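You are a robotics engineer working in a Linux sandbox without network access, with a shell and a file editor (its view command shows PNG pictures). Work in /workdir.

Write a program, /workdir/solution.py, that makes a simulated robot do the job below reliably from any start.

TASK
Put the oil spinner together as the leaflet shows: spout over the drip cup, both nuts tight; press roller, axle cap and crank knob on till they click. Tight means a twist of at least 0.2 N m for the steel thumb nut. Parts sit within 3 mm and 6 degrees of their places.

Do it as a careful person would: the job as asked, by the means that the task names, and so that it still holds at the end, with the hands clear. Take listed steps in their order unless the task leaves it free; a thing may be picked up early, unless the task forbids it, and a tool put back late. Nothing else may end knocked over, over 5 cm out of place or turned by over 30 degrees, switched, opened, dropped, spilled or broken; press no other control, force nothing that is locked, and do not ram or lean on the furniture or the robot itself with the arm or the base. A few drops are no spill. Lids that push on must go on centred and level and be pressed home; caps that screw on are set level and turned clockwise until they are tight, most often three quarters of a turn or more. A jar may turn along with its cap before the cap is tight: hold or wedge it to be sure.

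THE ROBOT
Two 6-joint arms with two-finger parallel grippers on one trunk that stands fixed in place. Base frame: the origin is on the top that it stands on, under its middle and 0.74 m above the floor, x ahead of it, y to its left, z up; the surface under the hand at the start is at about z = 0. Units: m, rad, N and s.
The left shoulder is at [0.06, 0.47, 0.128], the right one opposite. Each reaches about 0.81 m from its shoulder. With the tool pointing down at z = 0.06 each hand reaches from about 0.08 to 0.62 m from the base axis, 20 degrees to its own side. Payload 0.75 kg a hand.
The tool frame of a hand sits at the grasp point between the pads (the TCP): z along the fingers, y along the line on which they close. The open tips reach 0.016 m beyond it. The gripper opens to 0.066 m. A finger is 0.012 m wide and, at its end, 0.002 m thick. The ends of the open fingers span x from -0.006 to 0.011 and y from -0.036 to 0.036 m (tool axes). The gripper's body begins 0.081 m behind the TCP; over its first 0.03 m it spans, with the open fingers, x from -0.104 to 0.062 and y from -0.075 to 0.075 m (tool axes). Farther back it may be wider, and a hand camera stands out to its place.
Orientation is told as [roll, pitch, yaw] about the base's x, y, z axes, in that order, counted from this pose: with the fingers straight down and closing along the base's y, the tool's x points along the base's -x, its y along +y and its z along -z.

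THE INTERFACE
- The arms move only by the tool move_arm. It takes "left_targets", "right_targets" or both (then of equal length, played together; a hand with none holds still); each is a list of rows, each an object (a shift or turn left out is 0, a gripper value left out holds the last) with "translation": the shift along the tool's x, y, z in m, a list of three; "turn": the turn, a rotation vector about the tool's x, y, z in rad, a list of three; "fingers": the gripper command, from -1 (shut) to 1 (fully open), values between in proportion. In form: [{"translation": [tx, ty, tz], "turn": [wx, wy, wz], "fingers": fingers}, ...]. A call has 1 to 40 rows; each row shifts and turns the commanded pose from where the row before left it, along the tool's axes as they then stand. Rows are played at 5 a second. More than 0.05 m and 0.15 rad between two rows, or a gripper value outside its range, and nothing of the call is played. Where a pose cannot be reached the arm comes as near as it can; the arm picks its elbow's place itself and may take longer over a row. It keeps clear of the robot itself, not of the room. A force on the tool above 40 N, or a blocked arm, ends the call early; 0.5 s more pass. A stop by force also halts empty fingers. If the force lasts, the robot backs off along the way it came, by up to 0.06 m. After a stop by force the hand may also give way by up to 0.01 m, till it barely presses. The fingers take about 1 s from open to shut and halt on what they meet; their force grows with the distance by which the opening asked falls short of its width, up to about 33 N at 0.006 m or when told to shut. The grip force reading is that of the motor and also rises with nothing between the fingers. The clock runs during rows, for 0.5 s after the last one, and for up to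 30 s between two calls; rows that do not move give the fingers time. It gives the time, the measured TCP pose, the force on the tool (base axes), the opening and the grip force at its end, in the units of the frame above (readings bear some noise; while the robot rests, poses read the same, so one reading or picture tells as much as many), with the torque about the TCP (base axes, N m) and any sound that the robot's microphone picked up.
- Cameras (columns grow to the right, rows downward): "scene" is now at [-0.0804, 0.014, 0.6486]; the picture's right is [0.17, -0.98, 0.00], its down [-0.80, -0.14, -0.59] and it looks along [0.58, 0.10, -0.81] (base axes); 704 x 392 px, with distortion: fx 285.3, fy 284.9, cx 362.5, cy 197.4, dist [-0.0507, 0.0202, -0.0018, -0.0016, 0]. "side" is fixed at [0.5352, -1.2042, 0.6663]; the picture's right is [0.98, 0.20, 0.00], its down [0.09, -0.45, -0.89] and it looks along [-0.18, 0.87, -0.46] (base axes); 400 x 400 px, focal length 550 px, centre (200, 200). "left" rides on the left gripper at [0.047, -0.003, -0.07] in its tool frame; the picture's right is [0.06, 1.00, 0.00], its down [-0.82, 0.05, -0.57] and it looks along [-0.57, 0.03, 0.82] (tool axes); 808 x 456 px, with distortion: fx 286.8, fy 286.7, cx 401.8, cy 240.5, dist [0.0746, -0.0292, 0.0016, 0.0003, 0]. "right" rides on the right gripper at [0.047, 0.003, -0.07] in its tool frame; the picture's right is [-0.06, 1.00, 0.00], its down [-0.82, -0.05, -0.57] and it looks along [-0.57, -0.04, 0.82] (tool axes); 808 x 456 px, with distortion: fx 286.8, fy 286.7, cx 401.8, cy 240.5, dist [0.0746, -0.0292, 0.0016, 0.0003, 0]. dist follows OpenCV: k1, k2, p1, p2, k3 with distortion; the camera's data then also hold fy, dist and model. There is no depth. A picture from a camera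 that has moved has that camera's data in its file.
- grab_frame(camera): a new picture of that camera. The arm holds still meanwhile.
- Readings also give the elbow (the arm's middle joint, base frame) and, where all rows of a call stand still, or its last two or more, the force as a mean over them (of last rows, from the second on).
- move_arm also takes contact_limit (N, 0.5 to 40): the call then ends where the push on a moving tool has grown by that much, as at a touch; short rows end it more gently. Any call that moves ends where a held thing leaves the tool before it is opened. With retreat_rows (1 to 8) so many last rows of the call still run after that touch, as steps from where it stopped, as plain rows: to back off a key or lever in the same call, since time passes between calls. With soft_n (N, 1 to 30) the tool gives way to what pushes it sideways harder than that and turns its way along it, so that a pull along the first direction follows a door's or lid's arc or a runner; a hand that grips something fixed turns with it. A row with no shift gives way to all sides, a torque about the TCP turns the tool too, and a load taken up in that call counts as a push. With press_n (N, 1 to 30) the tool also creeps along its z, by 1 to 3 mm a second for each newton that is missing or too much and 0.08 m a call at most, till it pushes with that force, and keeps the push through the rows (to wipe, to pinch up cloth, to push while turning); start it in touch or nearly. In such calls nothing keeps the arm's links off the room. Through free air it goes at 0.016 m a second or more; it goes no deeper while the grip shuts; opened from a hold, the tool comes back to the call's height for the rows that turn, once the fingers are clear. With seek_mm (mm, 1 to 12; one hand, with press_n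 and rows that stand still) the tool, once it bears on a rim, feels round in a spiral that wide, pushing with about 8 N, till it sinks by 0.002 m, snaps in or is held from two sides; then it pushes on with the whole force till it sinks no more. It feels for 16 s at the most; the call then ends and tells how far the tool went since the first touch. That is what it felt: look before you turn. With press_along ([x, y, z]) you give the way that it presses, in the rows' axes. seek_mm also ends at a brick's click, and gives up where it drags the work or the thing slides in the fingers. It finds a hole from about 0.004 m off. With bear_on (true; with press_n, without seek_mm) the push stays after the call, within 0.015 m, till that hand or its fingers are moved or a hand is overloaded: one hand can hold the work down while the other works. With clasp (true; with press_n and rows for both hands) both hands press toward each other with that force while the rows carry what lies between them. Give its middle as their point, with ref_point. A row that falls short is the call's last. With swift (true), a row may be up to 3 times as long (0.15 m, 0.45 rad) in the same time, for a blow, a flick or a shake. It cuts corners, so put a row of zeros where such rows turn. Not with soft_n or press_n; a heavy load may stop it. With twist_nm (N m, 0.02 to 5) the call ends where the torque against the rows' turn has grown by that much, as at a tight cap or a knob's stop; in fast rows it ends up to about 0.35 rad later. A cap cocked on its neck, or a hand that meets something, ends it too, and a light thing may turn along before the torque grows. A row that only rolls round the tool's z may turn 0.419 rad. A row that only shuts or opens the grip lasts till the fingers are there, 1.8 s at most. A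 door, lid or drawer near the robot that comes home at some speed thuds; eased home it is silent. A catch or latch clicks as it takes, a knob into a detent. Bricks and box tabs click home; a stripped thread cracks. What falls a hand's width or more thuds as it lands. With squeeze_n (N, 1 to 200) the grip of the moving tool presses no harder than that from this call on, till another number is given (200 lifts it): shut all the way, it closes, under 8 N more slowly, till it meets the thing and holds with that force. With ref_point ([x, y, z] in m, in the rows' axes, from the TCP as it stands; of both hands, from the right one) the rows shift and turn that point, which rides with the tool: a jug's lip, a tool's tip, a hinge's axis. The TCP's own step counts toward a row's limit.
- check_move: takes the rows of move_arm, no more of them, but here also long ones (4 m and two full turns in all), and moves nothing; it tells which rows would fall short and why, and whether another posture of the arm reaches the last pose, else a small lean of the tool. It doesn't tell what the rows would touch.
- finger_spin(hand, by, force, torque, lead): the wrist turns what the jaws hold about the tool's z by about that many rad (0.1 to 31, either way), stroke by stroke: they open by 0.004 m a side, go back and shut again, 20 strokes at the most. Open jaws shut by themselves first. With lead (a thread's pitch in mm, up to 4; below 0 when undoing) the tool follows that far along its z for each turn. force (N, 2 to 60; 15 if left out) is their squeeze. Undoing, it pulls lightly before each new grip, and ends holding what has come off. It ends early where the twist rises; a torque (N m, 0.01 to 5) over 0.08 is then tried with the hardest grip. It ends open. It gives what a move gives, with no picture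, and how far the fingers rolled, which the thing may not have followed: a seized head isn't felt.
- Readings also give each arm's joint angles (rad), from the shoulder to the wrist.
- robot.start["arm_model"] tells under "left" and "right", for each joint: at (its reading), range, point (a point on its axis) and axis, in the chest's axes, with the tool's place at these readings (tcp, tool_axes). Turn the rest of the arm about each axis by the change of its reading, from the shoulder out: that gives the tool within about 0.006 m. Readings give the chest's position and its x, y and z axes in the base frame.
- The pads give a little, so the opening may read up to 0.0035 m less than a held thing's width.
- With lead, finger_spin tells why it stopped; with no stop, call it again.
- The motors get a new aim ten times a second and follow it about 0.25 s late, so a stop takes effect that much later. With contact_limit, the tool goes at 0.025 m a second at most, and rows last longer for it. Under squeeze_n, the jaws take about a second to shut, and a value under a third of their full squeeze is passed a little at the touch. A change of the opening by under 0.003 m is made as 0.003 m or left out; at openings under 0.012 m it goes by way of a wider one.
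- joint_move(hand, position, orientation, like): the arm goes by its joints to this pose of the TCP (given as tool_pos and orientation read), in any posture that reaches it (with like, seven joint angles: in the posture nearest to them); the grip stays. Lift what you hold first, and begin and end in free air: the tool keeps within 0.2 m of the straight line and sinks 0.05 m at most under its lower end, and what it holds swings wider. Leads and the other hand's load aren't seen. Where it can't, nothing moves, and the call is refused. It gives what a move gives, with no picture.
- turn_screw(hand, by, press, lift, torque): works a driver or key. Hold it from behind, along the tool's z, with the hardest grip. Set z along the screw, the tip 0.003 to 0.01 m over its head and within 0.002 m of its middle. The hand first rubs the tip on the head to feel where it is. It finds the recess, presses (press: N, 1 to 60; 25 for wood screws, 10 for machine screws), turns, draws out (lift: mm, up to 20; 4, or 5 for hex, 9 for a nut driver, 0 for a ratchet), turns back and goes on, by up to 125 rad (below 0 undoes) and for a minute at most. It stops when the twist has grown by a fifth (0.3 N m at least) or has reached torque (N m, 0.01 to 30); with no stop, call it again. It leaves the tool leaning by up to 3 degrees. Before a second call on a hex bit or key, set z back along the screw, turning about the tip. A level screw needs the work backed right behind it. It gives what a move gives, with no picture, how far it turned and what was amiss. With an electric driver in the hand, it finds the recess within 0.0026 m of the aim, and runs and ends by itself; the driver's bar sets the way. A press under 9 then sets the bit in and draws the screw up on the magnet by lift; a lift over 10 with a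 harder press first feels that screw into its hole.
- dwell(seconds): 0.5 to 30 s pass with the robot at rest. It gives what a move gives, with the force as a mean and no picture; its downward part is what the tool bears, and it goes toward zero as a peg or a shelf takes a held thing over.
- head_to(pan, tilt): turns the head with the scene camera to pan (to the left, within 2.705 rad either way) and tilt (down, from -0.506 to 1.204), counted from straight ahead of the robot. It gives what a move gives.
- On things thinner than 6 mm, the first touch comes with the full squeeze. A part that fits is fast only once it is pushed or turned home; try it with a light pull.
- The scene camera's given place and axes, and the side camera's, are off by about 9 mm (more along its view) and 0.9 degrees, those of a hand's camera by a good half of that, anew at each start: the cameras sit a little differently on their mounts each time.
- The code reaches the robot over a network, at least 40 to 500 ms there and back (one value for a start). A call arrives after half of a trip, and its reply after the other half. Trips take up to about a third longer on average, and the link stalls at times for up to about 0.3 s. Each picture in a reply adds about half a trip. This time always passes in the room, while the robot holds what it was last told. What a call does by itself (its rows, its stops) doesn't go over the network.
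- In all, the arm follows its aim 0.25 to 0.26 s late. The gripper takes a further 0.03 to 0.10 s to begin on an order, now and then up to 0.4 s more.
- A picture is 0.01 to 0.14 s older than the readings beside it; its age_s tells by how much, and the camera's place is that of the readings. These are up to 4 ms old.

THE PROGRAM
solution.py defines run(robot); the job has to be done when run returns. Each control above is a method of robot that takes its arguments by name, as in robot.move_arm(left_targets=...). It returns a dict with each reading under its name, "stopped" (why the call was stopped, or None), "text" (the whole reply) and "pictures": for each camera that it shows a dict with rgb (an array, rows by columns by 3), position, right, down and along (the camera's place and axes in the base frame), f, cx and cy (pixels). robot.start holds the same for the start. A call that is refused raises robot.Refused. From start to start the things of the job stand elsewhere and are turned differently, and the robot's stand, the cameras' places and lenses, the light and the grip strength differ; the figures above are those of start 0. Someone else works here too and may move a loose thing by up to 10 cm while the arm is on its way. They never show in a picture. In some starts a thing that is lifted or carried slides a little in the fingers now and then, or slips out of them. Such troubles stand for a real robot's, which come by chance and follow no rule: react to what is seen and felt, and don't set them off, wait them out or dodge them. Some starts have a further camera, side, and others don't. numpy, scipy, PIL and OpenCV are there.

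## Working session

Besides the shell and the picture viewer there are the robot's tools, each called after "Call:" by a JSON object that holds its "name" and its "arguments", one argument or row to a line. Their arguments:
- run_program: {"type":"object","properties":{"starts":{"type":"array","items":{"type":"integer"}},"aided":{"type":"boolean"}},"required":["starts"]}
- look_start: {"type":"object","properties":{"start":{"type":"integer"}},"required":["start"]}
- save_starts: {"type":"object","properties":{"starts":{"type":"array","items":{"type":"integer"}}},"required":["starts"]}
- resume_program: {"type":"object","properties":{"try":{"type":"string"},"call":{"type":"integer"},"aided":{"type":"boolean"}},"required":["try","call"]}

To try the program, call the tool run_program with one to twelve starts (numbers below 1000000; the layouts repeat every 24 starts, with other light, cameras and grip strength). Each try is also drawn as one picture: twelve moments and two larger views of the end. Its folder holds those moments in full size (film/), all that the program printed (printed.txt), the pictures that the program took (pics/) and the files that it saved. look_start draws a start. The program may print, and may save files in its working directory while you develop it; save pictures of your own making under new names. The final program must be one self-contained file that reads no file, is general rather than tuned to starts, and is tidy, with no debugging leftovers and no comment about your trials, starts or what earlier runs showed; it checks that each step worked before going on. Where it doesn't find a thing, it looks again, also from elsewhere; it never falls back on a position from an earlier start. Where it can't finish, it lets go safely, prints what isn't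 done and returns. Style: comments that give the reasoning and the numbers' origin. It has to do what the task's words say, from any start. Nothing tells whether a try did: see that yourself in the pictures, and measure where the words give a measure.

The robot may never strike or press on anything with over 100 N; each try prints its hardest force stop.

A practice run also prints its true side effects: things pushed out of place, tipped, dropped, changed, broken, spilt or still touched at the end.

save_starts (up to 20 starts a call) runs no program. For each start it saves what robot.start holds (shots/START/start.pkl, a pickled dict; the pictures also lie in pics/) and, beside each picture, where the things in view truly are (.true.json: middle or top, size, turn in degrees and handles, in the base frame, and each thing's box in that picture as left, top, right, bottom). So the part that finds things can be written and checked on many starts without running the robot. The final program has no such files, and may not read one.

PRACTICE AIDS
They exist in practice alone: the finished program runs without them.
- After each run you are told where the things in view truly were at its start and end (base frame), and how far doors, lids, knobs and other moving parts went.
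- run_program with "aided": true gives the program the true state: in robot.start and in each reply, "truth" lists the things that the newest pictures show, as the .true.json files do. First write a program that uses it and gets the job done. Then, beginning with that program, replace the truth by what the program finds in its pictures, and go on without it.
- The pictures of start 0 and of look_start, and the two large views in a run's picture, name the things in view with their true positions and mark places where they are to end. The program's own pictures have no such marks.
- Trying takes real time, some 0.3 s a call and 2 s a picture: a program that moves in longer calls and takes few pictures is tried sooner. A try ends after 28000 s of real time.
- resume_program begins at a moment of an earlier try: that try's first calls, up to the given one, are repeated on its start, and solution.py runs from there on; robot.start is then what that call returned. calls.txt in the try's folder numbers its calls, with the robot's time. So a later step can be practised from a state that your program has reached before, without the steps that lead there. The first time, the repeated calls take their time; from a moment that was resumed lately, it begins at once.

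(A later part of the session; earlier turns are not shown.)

```bash
cd /workdir; wc -l src/*.py; cat src/a_head.py src/b_shapes.py
```

```text
   116 src/a_head.py
   263 src/b_shapes.py
   166 src/c_vision.py
   313 src/d_find.py
   247 src/e_arm.py
   328 src/f_plan.py
   332 src/g_bench.py
   553 src/h_job.py
  2318 total
"""Puts the oil spinner together.

The leaflet's order: bush and cup, drum, basket, lid, two sleeves, bar, two nuts, wheel and roller, cap and knob.

The holes leave about half a millimetre of play, while the arms' readings are off by millimetres and degrees.
So each arm first measures its own errors by looking at the spinner's base from several sides. After that every
part is measured by the hand's camera on the table, in the fingers and in its place, by fitting its outline
to the picture. A part that one grip cannot take all the way is set down and taken again, by either hand.

Frames are 4 x 4 matrices, in metres; shapes are given in millimetres.
"""
from dataclasses import dataclass
from functools import cached_property

import cv2
import numpy as np
from numpy.lib.stride_tricks import sliding_window_view
from scipy.optimize import least_squares
from scipy.spatial import ConvexHull, cKDTree
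from scipy.spatial.transform import Rotation

MM = 1e-3
DEG = np.pi / 180
EYE = np.eye(4)
X, Y, Z = 0, 1, 2


class Mishap(Exception):
    """A step went wrong in a way that looking again and starting it anew may mend."""


# ---------------------------------------------------------------- frames

def frame(turn=np.eye(3), place=(0, 0, 0)):
    result = np.eye(4)
    result[:3, :3], result[:3, 3] = turn, place
    return result


def shift(x=0.0, y=0.0, z=0.0):
    """A shift, or an array of them."""
    place = np.stack(np.broadcast_arrays(x, y, z), -1)
    result = np.tile(EYE, place.shape[:-1] + (1, 1))
    result[..., :3, 3] = place
    return result


def spin(axis, angle):
    """A turn about a coordinate axis, or an array of them."""
    result = np.tile(EYE, np.shape(angle) + (1, 1))
    i, j = (axis + 1) % 3, (axis + 2) % 3
    result[..., i, i] = result[..., j, j] = np.cos(angle)
    result[..., j, i], result[..., i, j] = np.sin(angle), -np.sin(angle)
    return result


def nudge(step):
    """The frame of a rotation vector followed by a shift (six numbers)."""
    return frame(Rotation.from_rotvec(step[:3]).as_matrix(), step[3:])


def step_of(pose):
    """The inverse of nudge, also for an array of frames."""
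    return np.concatenate([Rotation.from_matrix(pose[..., :3, :3]).as_rotvec(), pose[..., :3, 3]], -1)


def inv(pose):
    result = np.zeros_like(pose)
    result[..., :3, :3] = np.swapaxes(pose[..., :3, :3], -1, -2)
    result[..., :3, 3:] = -result[..., :3, :3] @ pose[..., :3, 3:]
    result[..., 3, 3] = 1
    return result


def apply(pose, points):
    """Points (n x 3, or a single one) carried by a frame or by each of an array of frames."""
    points = np.asarray(points, float)
    moved = np.atleast_2d(points) @ np.swapaxes(pose[..., :3, :3], -1, -2) + pose[..., None, :3, 3]
    return moved[..., 0, :] if points.ndim == 1 else moved


def about(point, motion):
    """The motion, given in the room's axes, with its turn centred on the point."""
    return shift(*point) @ motion @ shift(*-np.asarray(point))


def length(vectors):
    return np.linalg.norm(vectors, axis=-1)


def unit(vectors):
    return vectors / (length(vectors)[..., None] + 1e-12)


def span(low, high, step):
    """Evenly spaced values with both ends, at most one step apart."""
    return np.linspace(low, high, max(int(np.ceil((high - low) / step - 1e-9)), 1) + 1)


def grid(*axes):
    return [values.ravel() for values in np.meshgrid(*axes, indexing="ij")]


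def yaw_of(pose):
    return np.arctan2(pose[1, 0], pose[0, 0])


def flattened(pose):
    """The pose as it would stand on the table."""
    return shift(*pose[:2, 3]) @ spin(Z, yaw_of(pose))


def lean_of(pose):
    return np.arccos(np.clip(pose[2, 2], -1, 1))


# ---------------------------------------------------------------- shapes

def ring(radius, height, count):
    """Points of a level circle and its tangents."""
    angle = np.arange(count) * 2 * np.pi / count
    cos, sin, flat = np.cos(angle), np.sin(angle), np.zeros(count)
    return np.c_[radius * cos, radius * sin, flat + height], np.c_[-sin, cos, flat]


def line(start, end, density):
    """Points of a straight edge and its tangents."""
    count = int(np.clip(length(end - start) * density, 3, 60))
    return np.linspace(start, end, count), np.tile(unit(end - start), (count, 1))


class Tube:
    """An upright cylinder, perhaps bored or tapered.

    edges names those that show well in pictures: t and b for the outer rims at top and bottom, i and j for
    the bore's, s for the two sides; with o, the rims show only where they bound the outline. A rounded rim
    shows further in, by the bevel.
    """

    def __init__(self, radius, bottom, top, edges="tsb", bore=0.0, foot=None, bevel=0.0, at=(0, 0, 0), turn=EYE):
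        self.radius, self.bottom, self.top = radius * MM, bottom * MM, top * MM
        self.bore, self.bevel, self.foot = bore * MM, bevel * MM, (foot or radius) * MM
        self.edges, self.pose = edges, shift(*np.array(at) * MM) @ turn
        self.ball = np.array([0, 0, (top + bottom) / 2, np.hypot(radius, (top - bottom) / 2)]) * MM

    def outline(self, eye, density):
        rims = {"t": (self.radius - self.bevel, self.top - self.bevel), "i": (self.bore, self.top),
                "b": (self.foot - self.bevel, self.bottom + self.bevel), "j": (self.bore, self.bottom)}
        found = [ring(radius, height, int(np.clip(2 * np.pi * radius * density, 12, 120)))
                 for key, (radius, height) in rims.items() if key in self.edges]
        if "o" in self.edges:
            between_faces = [(((eye - points) * points)[:, :2].sum(1) > 0)
                             & ((eye[Z] - points[:, Z]) * (points[:, Z] - self.ball[Z]) > 0) for points, _ in found]
            found = [(points[~inner], tangents[~inner]) for (points, tangents), inner in zip(found, between_faces)]
        level = self.foot + (self.radius - self.foot) * (eye[Z] - self.bottom) / (self.top - self.bottom)
        if "s" in self.edges and abs(level) < length(eye[:2]):
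            for side in (-1, 1):
                angle = np.arctan2(eye[Y], eye[X]) + side * np.arccos(level / length(eye[:2]))
                out = np.array([np.cos(angle), np.sin(angle), 0])
                low, high = self.foot * out + [0, 0, self.bottom], self.radius * out + [0, 0, self.top]
                found.append(line(0.92 * low + 0.08 * high, 0.08 * low + 0.92 * high, density))
        return found

    def hides(self, eye, points):
        slack = 0.25 * MM + 1.2 * self.bevel    # keeps a shape from hiding its own edges
        ray = points - eye
        rise = np.where(abs(ray[:, Z]) < 1e-9, 1e-9, ray[:, Z])
        ends = np.sort([(self.bottom + slack - eye[Z]) / rise, (self.top - slack - eye[Z]) / rise], axis=0)
        first, last = np.maximum(ends[0], 0), np.minimum(ends[1], 1)
        nearest = np.clip(-(ray[:, :2] @ eye[:2]) / (length(ray[:, :2]) ** 2 + 1e-12), first, last)
        at_first, at_last, closest = (length(eye[:2] + t[:, None] * ray[:, :2]) for t in (first, last, nearest))
        in_bore = np.maximum(at_first, at_last) < self.bore + slack if self.bore else False
        return (first < last) & (closest < min(self.radius, self.foot) - slack) & np.logical_not(in_bore)

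    def surface(self, step):
        rings = [(np.interp(z, (self.bottom, self.top), (self.foot, self.radius)), z)
                 for z in span(self.bottom, self.top, step)]
        rings += [(radius, self.top) for radius in span(self.bore, self.radius, step)[:-1]]
        return np.vstack([ring(radius, z, max(int(2 * np.pi * radius / step), 6))[0] for radius, z in rings])


class Slab:
    """A plate with a convex plan, corners anticlockwise. Its edges are used short of the rounded corners."""

    def __init__(self, corners, bottom, top, edges="t", corner=2.0, pose=EYE):
        self.corners, self.bottom, self.top = np.array(corners) * MM, bottom * MM, top * MM
        self.edges, self.corner, self.pose = edges, corner * MM, pose
        self.ahead = unit(np.roll(self.corners, -1, 0) - self.corners)
        out = np.c_[self.ahead[:, Y], -self.ahead[:, X], np.zeros(len(corners))]
        self.normals = np.vstack([out, (0, 0, 1), (0, 0, -1)])
        self.offsets = np.r_[(out[:, :2] * self.corners).sum(1), self.top, -self.bottom]
        middle = self.corners.mean(0)
        self.ball = np.r_[middle, self.top, length(self.corners - middle).max() + self.top - self.bottom]

    def outline(self, eye, density):
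        starts = self.corners + self.corner * self.ahead
        ends = np.roll(self.corners, -1, 0) - self.corner * self.ahead
        return [line(np.r_[start, z], np.r_[end, z], density) for start, end in zip(starts, ends)
                for key, z in (("t", self.top), ("b", self.bottom)) if key in self.edges]

    def hides(self, eye, points):
        rate = (points - eye) @ self.normals.T + 1e-12
        crossing = (self.offsets - 0.3 * MM - self.normals @ eye) / rate
        return np.where(rate < 0, crossing, 0).max(1).clip(0) < np.where(rate > 0, crossing, 1).min(1).clip(None, 1)

    def surface(self, step):
        plan = np.column_stack(grid(*map(span, self.corners.min(0), self.corners.max(0), (step, step))))
        plan = plan[(plan @ self.normals[:-2, :2].T <= self.offsets[:-2] + 1e-6).all(1)]
        return np.vstack([np.c_[plan, np.full(len(plan), z)] for z in (self.bottom, self.top)])


class Wire:
    """A straight edge that hides nothing."""

    pose, ball = EYE, np.zeros(4)

    def __init__(self, start, end):
        self.start, self.end = np.array(start) * MM, np.array(end) * MM

    def outline(self, eye, density):
        return [line(self.start, self.end, density)]

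    def hides(self, eye, points):
        return np.zeros(len(points), bool)


class Body:
    """A rigid set of shapes. Each has a frame, and a ball (middle and radius) that encloses it."""

    def __init__(self, *shapes):
        self.shapes = [(shape, shape.pose) for shape in shapes]

    def joined(self, others):
        """This body with others, each given with its frame."""
        result = Body()
        result.shapes = self.shapes + [(shape, pose @ own) for body, pose in others for shape, own in body.shapes]
        return result

    def outline(self, eye, density):
        """The points of the edges that the eye sees, and their tangents."""
        found = [(apply(pose, points), tangents @ pose[:3, :3].T)
                 for (shape, pose), own_eye in zip(self.shapes, apply(self.backs, eye))
                 for points, tangents in shape.outline(own_eye, density)]
        points, tangents = (np.vstack(column) for column in zip(*found))
        seen = ~self.hides(eye, points)
        return points[seen], tangents[seen]

    def hides(self, eye, points):
        hidden = np.zeros(len(points), bool)
        if self.shapes and len(points):
            to_balls = self.balls[:, :3] - eye
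            in_line = unit(points - eye) @ to_balls.T > np.sqrt(abs(length(to_balls) ** 2 - self.balls[:, 3] ** 2))
            in_line |= length(to_balls) < self.balls[:, 3]
            for k in np.flatnonzero(in_line.any(0)):
                some, back = in_line[:, k], self.backs[k]
                hidden[some] |= self.shapes[k][0].hides(apply(back, eye), apply(back, points[some]))
        return hidden

    @cached_property
    def backs(self):
        return inv(np.array([pose for _, pose in self.shapes]))

    @cached_property
    def balls(self):
        return np.array([[*pose[:3, :3] @ shape.ball[:3] + pose[:3, 3], shape.ball[3]] for shape, pose in self.shapes])

    def surface(self, step):
        return np.vstack([apply(pose, shape.surface(step)) for shape, pose in self.shapes])

    @cached_property
    def cloud(self):
        """Points on the surface, closer together than a finger is wide."""
        return self.surface(7 * MM)


def box(x0, x1, y0, y1):
    return [(x0, y0), (x1, y0), (x1, y1), (x0, y1)]


# ---------------------------------------------------------------- the parts

# All sizes were measured by fitting these shapes to close pictures of the parts. A part's frame lies under its
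# axis as it stands. The base's frame lies under the centre pin, x towards the wheel's side, the cup towards -y.
POST, AXLE, CRANK, CUP_RING = 112.0, 51.4, 29.1, -108.4

BASE = Body(
    Slab([(-40, -141.8), (40, -141.8), (129.6, -50), (129.6, 59.7), (-129.6, 59.7), (-129.6, -50)], 0, 12.6, corner=12),
    Slab(box(-100.4, -43.7, -70.4, -45.7), 14, 14.1),                                   # label
    Tube(24.2, 14, 15.9, "t", at=(0, CUP_RING, 0)),
    Tube(42, 14, 47, ""), Tube(50, 47, 49.5, "t"),                                      # pedestal
    Tube(12.5, 49.5, 63.4, "t"), Tube(4, 63.4, 101, "s"),                               # collar and centre pin
    *[shape for side in (-1, 1) for shape in (
        Tube(8.5, 14, 107.2, "ts", at=(side * POST, 0, 0)),                             # post
        Tube(3.9, 107.2, 168, "s", at=(side * POST, 0, 0)),                             # its stud
        Tube(3.1, 29, 65, "s", at=(side * 10.2, -76.8, 0)))])                           # fork for the spout

# The leaflet leans back from its foot edge (its frame, x away from the robot); its stand ends 193 mm behind.
LEAFLET = Body(Slab(box(0, 308, -210, 210), -1, 0, pose=shift(z=5 * MM) @ spin(Y, -59 * DEG)))
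LEAFLET_DEPTH = 193 * MM

UPRIGHT, LYING, UPTURNED = 0.0, 90 * DEG, 180 * DEG
HEADINGS = np.arange(0, 360, 15) * DEG
AT_AXIS = tuple((0, 0, heading) for heading in HEADINGS)
AT_DRUM_WALL = tuple((69 * np.cos(a), 69 * np.sin(a), a + side * 90 * DEG) for a in HEADINGS for side in (-1, 1))
ACROSS_BAR = tuple((x, 0, heading) for x in (0, 20, -20) for heading in (0, 180 * DEG))


@dataclass(eq=False)
class Part:
    name: str
    body: Body                  # its first shape has the part's colour
    colour: str
    width: float                # mm between the pads
    floor: float                # mm above the part's foot that the fingertips go down to
    grips: tuple = AT_AXIS      # where in its plan the pads may close (mm), and the hand's heading there
    rests: tuple = (UPRIGHT,)   # the leans at which it can rest on the table, the usual one first
    mark: Body = None           # the detail that tells which way it faces
    turns: tuple = ()           # the turns that change nothing but the mark's place
    is_round: bool = True       # whether its turn about its own axis is of no account
    squeeze: float = 200.0      # N; 200 is the gripper's full force
    pad: float = 4.0            # mm along the tool's x at which it is held; the pads' middle unless it has to spin

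    @cached_property
    def height(self):
        return self.body.cloud[:, Z].max()

    @cached_property
    def radius(self):
        return length(self.body.cloud[:, :2]).max()

    @cached_property
    def centre(self):
        """Roughly its centre of mass."""
        return np.array([0, 0, self.body.cloud[:, Z].mean()])

    @cached_property
    def face(self):
        """Points on the coloured shape."""
        return Body(self.body.shapes[0][0]).surface(max(self.radius / 8, 2.5 * MM))

    def resting(self, lean):
        """The part's frame as it rests with that lean, its middle over the origin."""
        pose = spin(Y, lean) @ shift(z=-self.height / 2)
        return shift(z=-apply(pose, self.body.cloud)[:, Z].min()) @ pose


ANY_YAW, HALF_TURN = spin(Z, np.arange(0, 360, 1.5) * DEG), spin(Z, np.r_[0, np.pi])
SPOUT = Tube(6, 72, 96, "ts", at=(0, 0, 8), turn=spin(X, 90 * DEG))
AXLE_PIN = Tube(4, 10, 41, "ts", bevel=0.5, at=(AXLE, 0, 0))
CRANK_PIN = Tube(3, 11.2, 25, "ts", bevel=0.5, at=(CRANK, 0, 0))


def push_on(name, tube, bore, colour, floor, rests=(UPRIGHT, LYING)):
    """A cylinder with a blind hole in its foot. The hood round the mark keeps grazing views of it from counting."""
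    return Part(name, Body(tube), colour, 2 * tube.radius / MM, floor, rests=rests,
                mark=Body(Tube(bore, 0, 0.1, "b"), Tube(40, -3, 3, "", bore + 4.5)),
                turns=np.array([EYE, shift(z=tube.top) @ spin(Y, UPTURNED)]))


BUSH = Part("bearing bush", Body(Tube(11, 0, 10, "tsbij", 4.45, bevel=0.2)), "white", 22, 2, rests=(UPRIGHT, LYING))
CUP = Part("drip cup", Body(Tube(25, 0, 28, "tib", 23.8, foot=20.85), Tube(20.8, 0, 2, "")), "yellow", 49, 14,
           rests=(UPRIGHT, LYING), squeeze=8)
DRUM = Part("drum", Body(Tube(70, 0, 80, "tis", 67.9), Tube(69, 0, 2, "", 13.3), Tube(16.5, 2, 13.1, "ti", 13.3), SPOUT),
            "steel", 2, 58, AT_DRUM_WALL, mark=Body(SPOUT), turns=ANY_YAW, is_round=False)
BASKET = Part("basket", Body(Tube(58, 0, 44.6, "tisb", 54.8), Tube(57, 0, 2, ""), Tube(9, 2, 44.6, "ts"),
                             Tube(4, 44.6, 96, "ts", bevel=0.5)), "orange", 8, 72)
LID = Part("lid", Body(Tube(15, 9.5, 21.3, "tsbi", 4.95, bevel=0.3), Tube(72, 6, 9, "t", 4.95), Tube(66, 0, 6, "", 64)),
           "black", 29.6, 11.5)
SLEEVE = Part("spacer sleeve", Body(Tube(9, 0, 40, "tsbij", 4.45, bevel=0.2)), "black", 18, 22, rests=(UPRIGHT, LYING))
BAR = Part("bridge bar", Body(Slab(box(-128, 128, -18, 18), 0, 10, "tb", 3), AXLE_PIN,
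                              *[Tube(radius, 9.9, 10, "t", at=(x, 0, 0)) for x, radius in ((-POST, 4.5), (0, 5.2), (POST, 4.5))]),
           "green", 36, 1.5, ACROSS_BAR, mark=Body(AXLE_PIN), turns=HALF_TURN, is_round=False)
NUT = Part("thumb nut", Body(Tube(12.6, 4, 14, "tsbi", 4.3), Tube(8, 0, 4, "bj", 4.3)), "steel", 25.2, 4,
           rests=(UPRIGHT, LYING), pad=0)
WHEEL = Part("hand wheel", Body(Tube(37.2, 0, 11.2, "t"), Tube(40, 2.6, 9.4, "tb"), Tube(9.9, 11.2, 22, "tis", 4.43), CRANK_PIN),
             "red", 19.8, 13, mark=Body(CRANK_PIN), turns=ANY_YAW, is_round=False)
ROLLER = push_on("drive roller", Tube(11, 0, 18, bevel=0.3), 4, "blue", 5)
CAP = push_on("axle cap", Tube(9, 0, 13, "tsbo", bevel=0.6), 4, "white", 3)
KNOB = push_on("crank knob", Tube(9, 0, 36, "tsbo", bevel=0.6), 3.1, "tan", 16, rests=(LYING, UPRIGHT))
```

```bash
cd /workdir; cat src/h_job.py
```

```text
# ---------------------------------------------------------------- the job

@dataclass(eq=False)
class Step:
    """One part's place. Heights are those of its foot, in mm, in the host's frame (the base's if there is none)."""

    part: Part
    x: float
    y: float
    seat: float          # where it comes to rest
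    mouth: float         # where it first needs to be centred
    clear: float         # where it is well above what it goes onto
    host: Part = None
    clicks: bool = False

    @property
    def depth(self):
        return (self.mouth - self.seat) * MM

    @property
    def lift(self):
        return (self.clear - self.seat) * MM


STEPS = [
    Step(BUSH, 0, 0, 66, 101, 121),
    Step(CUP, 0, CUP_RING, 14, 18, 75),
    Step(DRUM, 0, 0, 50, 76, 118),
    Step(BASKET, 0, 0, 76, 101, 145),
    Step(LID, 0, 0, 48.5, 96, 115, BASKET),
    Step(SLEEVE, -POST, 0, 108, 168, 188),
    Step(SLEEVE, POST, 0, 108, 168, 188),
    Step(BAR, 0, 0, 148, 172, 191),
    Step(NUT, -POST, 0, 165.4, 168, 188),
    Step(NUT, POST, 0, 165.4, 168, 188),
    Step(WHEEL, AXLE, 0, 10, 41, 58, BAR),
    Step(ROLLER, 0, 0, 11, 24, 43, BAR, clicks=True),
    Step(CAP, AXLE, 0, 33, 41, 59, BAR, clicks=True),
    Step(KNOB, CRANK, 0, 11, 25, 45, WHEEL, clicks=True)]

HOVER = 3.5 * MM    # over a pin while the part is centred; heights are known to about 1.5 mm
NEARLY_DOWN = 6.5 * MM    # the arm trails its aim by up to 5 mm; a part that is let go falls the rest
PITCH, BAR_TOP = 1.25 * MM, 158 * MM    # of the studs' thread; where the nuts end
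# Twists in N m: of a nut that meets the bar, of a tight one, and the most to give it.
SNUG, TIGHT, FIRM = 0.12, 0.21, 0.28
WRIST_FRICTION = 0.05                   # N m; what the last joint reads while it turns a loose nut
INSET = 3 * MM                          # from the tool's axis to the middle of the pads
ATTEMPTS = 7


@dataclass(eq=False)
class Load:
    """A part in the fingers. Frames are in the tool's frame."""

    part: Part
    pose: np.ndarray
    shown: np.ndarray = None    # the pose that fits its picture best, which is off a little but shows any slip
    support: float = 0.0        # of that fit
    view: View = None           # that picture


def slides_of(part):
    """The ways in which the part may move between the pads, in their frame."""
    if part is DRUM:    # a thin, curved wall also rolls and swivels
        roll, lean, swivel, z = grid(span(-4, 4, 1) * DEG, span(-6, 6, 3) * DEG, span(-7, 7, 1) * DEG, span(-2, 10, 1.5) * MM)
        return shift(z=z) @ spin(X, roll) @ spin(Y, lean) @ spin(Z, swivel)
    lean, x, z = grid(span(-18, 18, 3) * DEG, span(-4.5, 4.5, 1.5) * MM, span(-3, 11, 1) * MM)
    return shift(x, 0, z) @ spin(Y, lean)


def likeliest_aim(misses):
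    """Where to try a part next, given the places (x, y, height over the pin) where it has landed on its pin.

    It goes on from within about 1.2 mm. From within 3 mm it sinks onto the pin's taper, the deeper the nearer.
    """
    steps = span(-6, 6, 0.25) * MM
    places = np.column_stack(grid(steps, steps))
    apart = length(places[:, None] - misses[:, :2])
    tops = misses[:, Z] + 1.2 * np.clip(3 * MM - apart, 0, 2 * MM)
    stray = len(misses) * tops.var(1) / (0.7 * MM) ** 2 + (tops.mean(1) / (1.5 * MM)) ** 2
    odds = ((1 - 0.8 * np.exp(-(apart / (1.2 * MM)) ** 4)).prod(1) * (1 + stray / 5) ** -3
            / (1 + (length(places) / (2.5 * MM)) ** 2) ** 2)
    return places[cv2.GaussianBlur(odds.reshape(len(steps), -1), (0, 0), 3).argmax()]


class Job(Bench):
    def __init__(self, robot):
        super().__init__(robot)
        self.failed = []        # tool poses at which something went wrong
        self.wrench = None      # the arm and the grasp that turn the latest nut

    def seat_of(self, step, fitted=None):
        """The part's frame when fitted, in the base's frame."""
        host = next((thing.pose for thing in fitted or self.fitted if thing.part is step.host), EYE)
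        return host @ shift(step.x * MM, step.y * MM, step.seat * MM)

    def nearest(self, things, step, seat):
        return min((thing for thing in things if thing.part is step.part), default=None,
                   key=lambda thing: length(thing.middle - (self.base @ seat)[:3, 3]))

    # ------------------------------------------------------------ measuring

    def measure_grip(self, arm, view):
        """Notes how the part sits in the fingers just after they have shut on it.

        One picture tells the lean of a small part badly, so that is taken over from how it stood on the table.
        The drum's thin wall rights itself between the pads, but the drum is large enough to show its lean.
        """
        held = arm.held
        pad, expected = view.tool @ shift(*pad_of(held.part)), view.tool @ held.pose
        if held.part is DRUM:
            pose = view.best_motion(DRUM.body, expected, pad @ slides_of(DRUM) @ inv(pad))
            found = fit([view], DRUM.body, pose, (2, 1, 5, 0.5, 1, 1), reach=4, expected=expected, pivot=pad)
        else:
            found = fit([view], held.part.body, expected, (0.2, 0.3, 0.5, 1.5, 0.7, 0.5), reach=9, pivot=pad)
        free = fit([view], held.part.body, found.pose, (3, 6, 3, 3, 1, 3), reach=4, pivot=pad)
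        note("grip", held.part.name, found.support, found.count, step_of(inv(pad) @ found.pose @ inv(expected) @ pad) / np.repeat([DEG, MM], 3),
             "free", free.support, step_of(inv(pad) @ free.pose @ inv(found.pose) @ pad) / np.repeat([DEG, MM], 3))
        show(view, [(held.part.body, found.pose)])
        held.pose, held.shown = inv(view.tool) @ found.pose, inv(view.tool) @ free.pose
        held.support, held.view = free.support, view

    def track_load(self, arm, view):
        """Brings the held part's pose up to date if it has slid in the fingers; gives the angle that it turned."""
        held, body = arm.held, arm.held.part.body
        if arm.has_lost_load:
            raise Mishap(f"the {held.part.name} has left the fingers")
        pad, before = view.tool @ shift(*pad_of(held.part)), view.tool @ held.shown
        now = fit([view], body, before, (3, 6, 3, 3, 1, 3), reach=6, pivot=pad)
        if now.support < 0.8 * held.support:
            slid = view.best_motion(body, before, pad @ slides_of(held.part) @ inv(pad))
            other = fit([view], body, slid, (3, 3, 3, 2, 1, 2), reach=4, pivot=pad)
            note("   wide", now.support, other.support, step_of(inv(pad) @ other.pose @ inv(before) @ pad) / np.repeat([DEG, MM], 3))
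            now = other if other.support > now.support + 0.12 else now
        points, pixels, normals = view.outline(body, before)
        moved = ((view.project(apply(inv(view.pose) @ now.pose @ inv(before), points)) - pixels) * normals).sum(1)
        # The fit also wanders as light and background change. So the edges that it says have moved are asked.
        gaps, strengths = held.view.edges_near(pixels, normals, 2)
        telling = (abs(moved) > 1.5) & (strengths > 0.3)
        stayed, went = (view.has_edge(pixels + (gaps + way)[:, None] * normals, normals)[telling].sum() for way in (0, moved))
        note("slip?", held.part.name, now.support, np.sqrt(np.mean(moved ** 2)), step_of(inv(pad) @ now.pose @ inv(before) @ pad) / np.repeat([DEG, MM], 3), arm.opening / MM, "votes", len(points), telling.sum(), stayed, went)
        if went < 1.5 * stayed + 0.05 * len(points):
            return 0.0
        note("SLIPPED")
        slide = inv(view.tool) @ now.pose @ inv(held.shown)
        held.pose, held.shown, held.support, held.view = slide @ held.pose, slide @ held.shown, now.support, view
        return length(step_of(slide)[:3])

    def measure_wheel(self, view, screen):
        """The wheel turns freely, so its crank pin is looked for anew."""
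        wheel = next(thing for thing in self.fitted if thing.part is WHEEL)
        seen = Thing(WHEEL, self.base @ wheel.pose)
        orient(seen, [view], screen.joined(self.things(wheel)))
        note("wheel", seen.oriented, step_of(inv(self.base @ wheel.pose) @ seen.pose) / np.repeat([DEG, MM], 3))
        if seen.oriented:
            wheel.pose = inv(self.base) @ seen.pose

    def sight_fitted(self, view, step):
        """The latest fitted part as the view shows it: in its seat or higher up its pin. And how much higher."""
        thing = self.fitted[-1]
        self.track_base([view], Body())
        seat, others = self.base @ thing.pose, Body().joined(self.things(thing))
        pose = view.best_motion(step.part.body, seat, shift(z=span(-2 * MM, step.depth + 10 * MM, 0.5 * MM)), others)
        found = fit([view], step.part.body, pose, (1, 1, 0.01, 0.7, 0.7, 3), others, reach=4)
        seen = Thing(step.part, found.pose, merit_of(view, step.part, found, others, LENIENT))
        note("seated", step.part.name, seen.merit, found.support, found.count, step_of(inv(seat) @ found.pose) / np.repeat([DEG, MM], 3))
        show(view, [(step.part.body, found.pose), (self.assembly(thing), self.base)])
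        return seen, (inv(seat) @ found.pose)[Z, 3]

    # ------------------------------------------------------------ taking and putting down

    def take(self, thing, move, lift):
        arm, part = move.arm, thing.part
        self.approach(arm, thing.pose @ move.grasp, lift, open_for(part))
        self.measure(thing, arm.look())
        arm.glide(thing.pose @ move.grasp)
        self.measure(thing, arm.look())
        arm.settle(thing.pose @ move.grasp, pad_of(part), 1.5 * MM)
        arm.grip(0, squeeze_n=part.squeeze)
        note("gripped", part.name, arm.opening / MM, arm.reading("finger_force"))
        if not max(part.width / 2, part.width - 4) < arm.opening / MM < part.width + 2:
            raise Mishap(f"the fingers did not shut on the {part.name}")
        grip = inv(arm.pose) @ thing.pose
        self.loose.remove(thing)
        arm.held, arm.moves = Load(part, shift(y=-apply(grip @ move.grasp, pad_of(part))[Y]) @ grip), 0
        self.measure_grip(arm, arm.look())
        arm.withdraw()

    def let_go(self, arm):
        arm.grip(open_for(arm.held.part))
        arm.held, arm.moves = None, 0
        arm.withdraw()

    def set_down(self, arm, target=None):
        """Puts the held part on the table, at the target or wherever it suits."""
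        part, router = arm.held.part, Router.for_held(arm, self.failed)
        stop, grasp, price = router.cheapest_of([router.stop(target, self.room())] if target is not None else [])
        if not np.isfinite(price):
            stop, grasp, price = router.cheapest_of(router.spots(self.room(), part.rests))
        if not np.isfinite(price):
            raise Mishap(f"no place to put the {part.name} down")
        pose = stop.pose @ grasp @ arm.held.pose
        self.approach(arm, pose @ inv(arm.held.pose), stop.lift)
        self.track_load(arm, arm.look())
        arm.glide(shift(z=4 * MM) @ pose @ inv(arm.held.pose))
        arm.glide(shift(z=-1.5 * MM) @ pose @ inv(arm.held.pose), 0.2, free=False)
        self.loose.append(Thing(part, pose))
        self.let_go(arm)
        self.measure(self.loose[-1], arm.look())
        return self.loose[-1]

    def bring(self, thing, step):
        """Gets the thing into a hand that can fit it; gives the last move."""
        for _ in range(4):
            if not thing.oriented:
                self.inspect(thing)
            room, router = self.room(thing), Router.for_loose(self.arms, thing, self.failed)
            seat = self.base @ self.seat_of(step)
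            aside, rise = length((thing.pose - seat)[:2, 3]), (thing.pose - seat)[Z, 3]
            lift = max(lift_for(step.part), step.lift - rise) if aside < 5 * MM else None
            start = router.stop(thing.pose, room.above(thing.bottom), lift)
            move = router.first_move(start, self.goal_for(router, step, room, seat), direct=not thing.askew)
            if move is None:
                break
            note("move", thing.part.name, move.arm.side, move.final, np.arctan2(-(thing.pose @ move.grasp)[Z, X], -(thing.pose @ move.grasp)[Z, Z]) / DEG)
            self.take(thing, move, start.lift)
            if move.final:
                return move
            thing = self.set_down(move.arm, move.target)
        raise Mishap(f"no grip takes the {thing.part.name} to its place")

    def goal_for(self, router, step, room, seat):
        """The router's stop at the step's place. For a nut the grasps are priced by the strokes that they allow."""
        extra = 0.0
        if step.part is NUT:
            arcs = np.array([[-np.diff(free_arc(arm, room, seat, grasp, open_for(NUT)))[0] if 0 <= tilt < 50 * DEG else 0.0
                              for grasp, tilt in zip(router.grasps[0], TILTS)] for arm in self.arms])
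            extra = np.where(arcs > 0.7, 40 / (arcs + 0.01) + 25 * (TILTS != 0), np.inf)[:, None]
            extra -= extra.min()
        return router.stop(seat, room, step.lift, extra)

    def make_way(self):
        """Moves to free places those parts that the growing spinner would box in before their turn comes."""
        fitted, waiting = [], list(self.loose)
        for step in STEPS:
            seat = self.seat_of(step, fitted)
            thing = self.nearest(waiting, step, seat)
            if thing:
                waiting.remove(thing)
                spinner = [(BASE, self.base)] + [(other.part.body, self.base @ other.pose) for other in fitted]
                router = Router.for_loose(self.arms, thing, self.failed)
                later = self.room(things=spinner + [(other.part.body, other.pose) for other in waiting])
                price = router.cheapest_of([router.stop(thing.pose, later)])[2]
                note("later", thing.part.name, price)
                if price > 4 and router.cheapest_of([router.stop(thing.pose, self.room(thing))])[2] < price - 1:
                    if not thing.oriented and thing.lean:
                        self.inspect(thing)
                    start = router.stop(thing.pose, self.room(thing))
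                    goal = router.stop(self.base @ seat, self.room(things=spinner + self.things(thing)[1:]), step.lift)
                    move = router.first_move(start, goal, direct=False)
                    if move:
                        self.take(thing, move, start.lift)
                        waiting.append(self.set_down(move.arm, move.target))
                        waiting[-1].oriented = thing.oriented
            fitted.append(Thing(step.part, seat))

    # ------------------------------------------------------------ fitting

    def mount(self, arm, step, heading):
        """Centres the held part over its place and lowers it there."""
        held, part = arm.held, step.part

        def seat():
            return self.base @ self.seat_of(step) @ spin(Z, heading)

        def tool_at(height, aside=(0, 0)):
            return seat() @ shift(*aside, height) @ inv(held.pose)

        def place():
            return (inv(seat()) @ arm.pose @ held.pose)[:3, 3]

        def height():
            return place()[Z]

        def measure():
            """Whether the hand's camera makes out the base past the part."""
            view = arm.look()
            if self.track_load(arm, view) > 8 * DEG:    # more than the way in was planned for
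                raise Mishap(f"the {part.name} has turned in the fingers")
            screen = Body().joined([(part.body, view.tool @ held.pose)])
            seen = self.track_base([view], screen)
            if step.host is WHEEL:
                self.measure_wheel(view, screen)
            show(view, [(part.body, view.tool @ held.pose), (self.assembly(), self.base)])
            note("   off", step_of(inv(seat()) @ view.tool @ held.pose) / np.repeat([DEG, MM], 3))
            return seen

        self.approach(arm, tool_at(0), step.lift)
        if not measure() and self.spot_base():
            raise Mishap("the base has been moved")
        # Aiming 9 mm down the pin presses with some 10 N if the part lands on top, which its grip still bears.
        # A part that has gone on trails that aim by up to 2.5 mm; one that has not stays on the pin's taper.
        entered = max(step.depth - 5.5 * MM, min(step.depth, 4 * MM))
        aside, misses = (0, 0), []
        for _ in range(10):
            arm.glide(tool_at(step.depth + HOVER, aside), 0.3)
            measure()
            miss = arm.settle(tool_at(step.depth + HOVER, aside), held.pose[:3, 3], 0.7 * MM, (2 if part.is_round else 0.3) * DEG)
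            note("settled", miss / MM, (height() - step.depth) / MM)
            arm.glide(tool_at(max(step.depth - 9 * MM, -2 * MM), aside), 0.15, free=False)
            note("in", (height() - step.depth) / MM, step_of(inv(seat()) @ arm.pose @ held.pose) / np.repeat([DEG, MM], 3), arm.reading("contact_force"))
            if height() < entered:
                break
            note("BLOCKED")
            misses.append(place() - (0, 0, step.depth))
            arm.glide(tool_at(step.depth + 3 * HOVER, aside), 0.3)
            aside = likeliest_aim(np.array(misses))
        else:
            raise Mishap(f"the {part.name} does not go onto its pin")
        if step.depth > 8 * MM:
            arm.glide(tool_at(0, aside), 0.2, free=False)
            note("down", step_of(inv(seat()) @ arm.pose @ held.pose) / np.repeat([DEG, MM], 3), arm.reading("contact_force"))
        # The fork leaves the spout two degrees either way, and holds it 13 mm up if it lands on a prong.
        for turn in np.array([3, -3, 6, -6, 9, -9]) * DEG:
            if part is DRUM and height() > NEARLY_DOWN:
                note("FORK", turn / DEG)
                arm.glide(tool_at(18 * MM), 0.3, free=False)
                heading = turn
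                arm.glide(tool_at(18 * MM), 0.2, free=False)
                arm.glide(tool_at(0), 0.2, free=False)
        if height() > NEARLY_DOWN:
            raise Mishap(f"the {part.name} does not go all the way down")
        home = tool_at(0, aside)
        if step.host is BAR:    # the bar has play, and the pin has just told where it is, to about a millimetre
            bar = next(thing for thing in self.fitted if thing.part is BAR)
            bar.pose = shift(*0.5 * apply(spin(Z, heading), place())[:2]) @ bar.pose
        if step.clicks:
            self.press(arm, home)

    def press(self, arm, home):
        """Aims deeper and deeper below the home pose until the part clicks; the wrist is kept from giving way."""
        wish = home
        while "snap" not in self.link.heard:
            if arm.reading("contact_force")[Z] > 34 or (home - wish)[Z, 3] > 60 * MM or self.link.reply["stopped"]:
                raise Mishap(f"the {arm.held.part.name} does not click")
            righting = nudge(np.r_[0.5 * step_of(home @ inv(arm.pose))[:3], 0, 0, -4 * MM])
            wish = about(apply(wish @ arm.held.pose, (0, 0, 0)), righting) @ wish
            arm.drive(arm.solve(wish)[0], free=False)
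            note("press", (home - wish)[Z, 3] / MM, step_of(inv(home @ arm.held.pose) @ arm.pose @ arm.held.pose) / np.repeat([DEG, MM], 3), arm.reading("contact_force"))
        arm.drive(arm.solve(home)[0], free=False)

    def tighten(self, step):
        """Screws the latest nut down in strokes, whether it has just been set on or has been let go half way."""
        (arm, grasp), nut, opening = self.wrench, self.fitted[-1], open_for(NUT)
        upright = grasp[Z, Z] < -0.999
        high, low = free_arc(arm, self.room(nut), self.base @ self.seat_of(step), grasp, opening)
        if high - low < 0.65:
            raise Mishap("there is no room to turn the nut")

        def hand(heading, rise=0.0, inset=0.0):
            return self.base @ nut.pose @ spin(Z, heading) @ shift(z=rise) @ grasp @ shift(-inset)

        def heading():
            return low - 0.2 + (yaw_of(inv(self.base @ nut.pose) @ arm.pose @ inv(grasp)) - low + 0.2) % (2 * np.pi)

        def swing(end, rate, rise=0.0, inset=0.0):
            start = heading()
            path = arm.solve(hand(start + eased(int(abs(end - start) / rate) + 2) * (end - start), rise, inset))[0]
            if upright and not rise:    # only the last joint has to move
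                path = np.c_[np.tile(arm.angles[:5], (len(path), 1)), path[:, 5]]
            return path

        def turns_left():
            return (nut.pose[Z, 3] - BAR_TOP) / PITCH

        def twist():
            """Only the torque about the tool's own axis is free of the other joints' friction."""
            axis = arm.pose[:3, Z]
            return (-axis @ arm.reading("wrist_torque") - WRIST_FRICTION) / -axis[Z]

        def regrip(room_needed, inset=0.0):
            arm.grip(opening)
            if heading() - low < room_needed and upright:
                arm.drive(swing(high, 0.4))
            elif heading() - low < room_needed:
                arm.drive(np.vstack([arm.straight(hand(heading(), 18 * MM)), swing(high, 0.13, 18 * MM)]))
                arm.glide(hand(high), 0.3)
            miss = arm.settle(hand(min(heading(), high), inset=inset), pad_of(NUT), 0.7 * MM, 4 * DEG)
            arm.grip(0)
            note("   regrip", miss / MM, arm.opening / MM, arm.reading("wrist_torque"))
            if abs(arm.opening / MM - NUT.width) > 3:
                raise Mishap("the fingers did not shut on the nut")

        def stroke(turn, rise=0.0):
            """Whether the nut has met resistance."""
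            start = heading()
            path = swing(max(start - turn, low), 0.4 if upright and turn > 1 and not rise else 0.12, rise)
            stopped = arm.drive(path, free=False, twist_nm=SNUG)["stopped"]
            nut.pose[Z, 3] = max(nut.pose[Z, 3] - (start - heading()) / (2 * np.pi) * PITCH, BAR_TOP)
            note("stroke", start - heading(), turns_left(), (stopped or "")[:50], twist(), arm.reading("wrist_torque"), arm.reading("contact_force"),
                 step_of(inv(hand(heading())) @ arm.pose) / np.repeat([DEG, MM], 3), arm.opening / MM)
            return bool(stopped) or twist() > SNUG

        def wring():
            """Turns on in small steps, over one of the nut's twelve flats at most; gives the greatest twist.

            The pads slip at about 0.26 N m, and then the nut rolls along them. So it is held in their middle.
            """
            regrip(0.6, INSET)
            start, most = heading(), 0.0
            for turn in span(0.075, 0.6, 0.075):
                arm.drive(swing(start - turn, 0.1, inset=INSET), free=False)
                note("   wring", start - heading(), twist(), arm.reading("wrist_torque"), arm.reading("contact_force"), step_of(inv(hand(heading(), inset=INSET)) @ arm.pose)[3:] / MM, arm.opening / MM)
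                slipping, most = twist() < most + 0.01, max(twist(), most)
                if most > FIRM or (slipping and most > TIGHT + 0.03):
                    break
            return most

        if arm.held:
            arm.held = None
            stroke(3.0, -3 * MM)    # pressing lightly, for the thread to catch
        else:
            self.approach(arm, hand(high), step.lift, opening)
            self.track_base([arm.look()], Body())
            arm.glide(hand(high), 0.3)
            regrip(0)
        # The last third of a turn is made in short strokes. The thread may have caught up to two turns late.
        wrings = []
        for _ in range(int(turns_left() * 2 * np.pi / (high - low)) + 40):
            if heading() - low < 0.3:
                regrip(0.3)
            if stroke(max((turns_left() - 0.35) * 2 * np.pi, 0.5)):
                for _ in range(2 if turns_left() < 1 else 0):
                    wrings.append(wring())
                    if wrings[-1] > FIRM or sum(most > TIGHT for most in wrings) > 1:
                        arm.grip(opening)
                        return arm.withdraw()
                regrip(0.6)
        raise Mishap("the nut does not get tight")

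    def place(self, step):
        """Fetches the step's part and puts it in its place; a nut is screwed down, too."""
        part, seat = step.part, self.base @ self.seat_of(step)
        self.recount()
        thing = self.nearest(self.loose, step, self.seat_of(step))
        if thing is None:
            raise Mishap(f"the {part.name} is nowhere to be seen")
        move = self.bring(thing, step)
        arm, heading = move.arm, 0.0
        if part is NUT:
            self.wrench = arm, spin(Z, -yaw_of(move.grasp @ DOWNWARD)) @ move.grasp
            heading = free_arc(arm, self.room(), seat, self.wrench[1], open_for(NUT))[0] - yaw_of(move.grasp @ DOWNWARD)
        elif part.is_round:
            router = Router.for_held(arm, self.failed)
            _, grasp, price = router.cheapest_of([router.stop(seat, self.room(), step.lift)])
            if not np.isfinite(price):
                raise Mishap(f"the {part.name} cannot be fitted with this grip")
            heading = yaw_of(grasp @ arm.held.pose)
        self.link.heard = ""
        try:
            self.mount(arm, step, heading)
        except Mishap:
            if arm.errand and arm.has_lost_load:    # it may have dropped onto its pin; the check will tell
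                self.fitted.append(Thing(part, self.seat_of(step)))
            raise
        self.fitted.append(Thing(part, self.seat_of(step)))
        if part is NUT:
            self.tighten(step)
        else:
            self.let_go(arm)
        return arm

    def check(self, step, view=None):
        """Makes sure that the part sits in its place; else it counts as a loose one again."""
        thing, sights = self.fitted[-1], []
        placed = Thing(step.part, self.base @ thing.pose)
        for _ in range(3):
            view = view or self.look_closely(placed, step.part.body, EYE[None], self.around(thing))
            sights.append(self.sight_fitted(view, step))
            seen, rise = sights[-1]
            if seen.merit > 0.8 * CONVINCING and rise < 3.5 * MM:    # heights are seen to about 2.5 mm
                break
            view = None
        else:
            note("NOT SEATED")
            self.fitted.pop()
            seen, rise = max(sights, key=lambda sight: sight[0].merit)
            if seen.merit > CONVINCING:
                self.loose.append(seen)
            self.last_seen, self.tumbled = seen.middle, True
            raise Mishap(f"the {step.part.name} does not sit in its place")
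        if step.part is DRUM:
            view = self.look_closely(placed, DRUM.mark, EYE[None], self.around(thing))
            orient(placed, [view], self.around(thing))
            note("drum yaw", placed.oriented, step_of(inv(self.base @ thing.pose) @ placed.pose) / np.repeat([DEG, MM], 3))
            if placed.oriented and abs(yaw_of(inv(self.base) @ placed.pose)) > 12 * DEG:    # beside the fork
                self.fitted.pop()
                self.loose.append(placed)
                raise Mishap("the spout is not over the cup")

    def do(self, step):
        """Does the step, or what is left of it."""
        if len(self.fitted) > STEPS.index(step):
            self.check(step)
            if step.part is NUT:
                self.tighten(step)
                self.check(step)
            elif step.clicks and "snap" not in self.link.heard:
                self.loose.append(Thing(step.part, self.base @ self.fitted.pop().pose))
        if len(self.fitted) == STEPS.index(step):
            self.check(step, self.place(step).look())
        if step.part is NUT:    # the twist may have shifted the base
            self.follow_base()

    # ------------------------------------------------------------ when things go wrong

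    def recount(self):
        """Searches for the parts that are neither fitted nor known to lie somewhere."""
        missing = [step.part for step in STEPS]
        for thing in self.loose + self.fitted:
            missing.remove(thing.part)
        if missing:
            self.search(missing)

    def recover(self):
        """Gets both hands empty and up in the free air, and makes sure where the base is."""
        for arm in self.arms:
            if arm.has_lost_load:
                self.last_seen, self.tumbled, arm.held = arm.pose[:3, 3], True, None
            if arm.errand:
                self.failed.append(arm.errand[0])
                if not arm.held:
                    arm.grip(min(max(arm.opening + 2 * PLAY, 40 * MM), FULL_OPENING))
                arm.withdraw(free=False)
            if arm.held:
                thing = self.set_down(arm)
                thing.oriented = thing.part.mark is None
        if self.base is not None:
            self.go_home()
        if self.head is not None:
            self.follow_base()

    def persist(self, action, *arguments):
        for attempt in range(ATTEMPTS):
            try:
                if attempt:
                    self.recover()
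                return action(*arguments)
            except Mishap as mishap:
                print(f"Trouble: {mishap}.")
                note("MISHAP", mishap)
        raise Mishap(f"it went wrong {ATTEMPTS} times")
```

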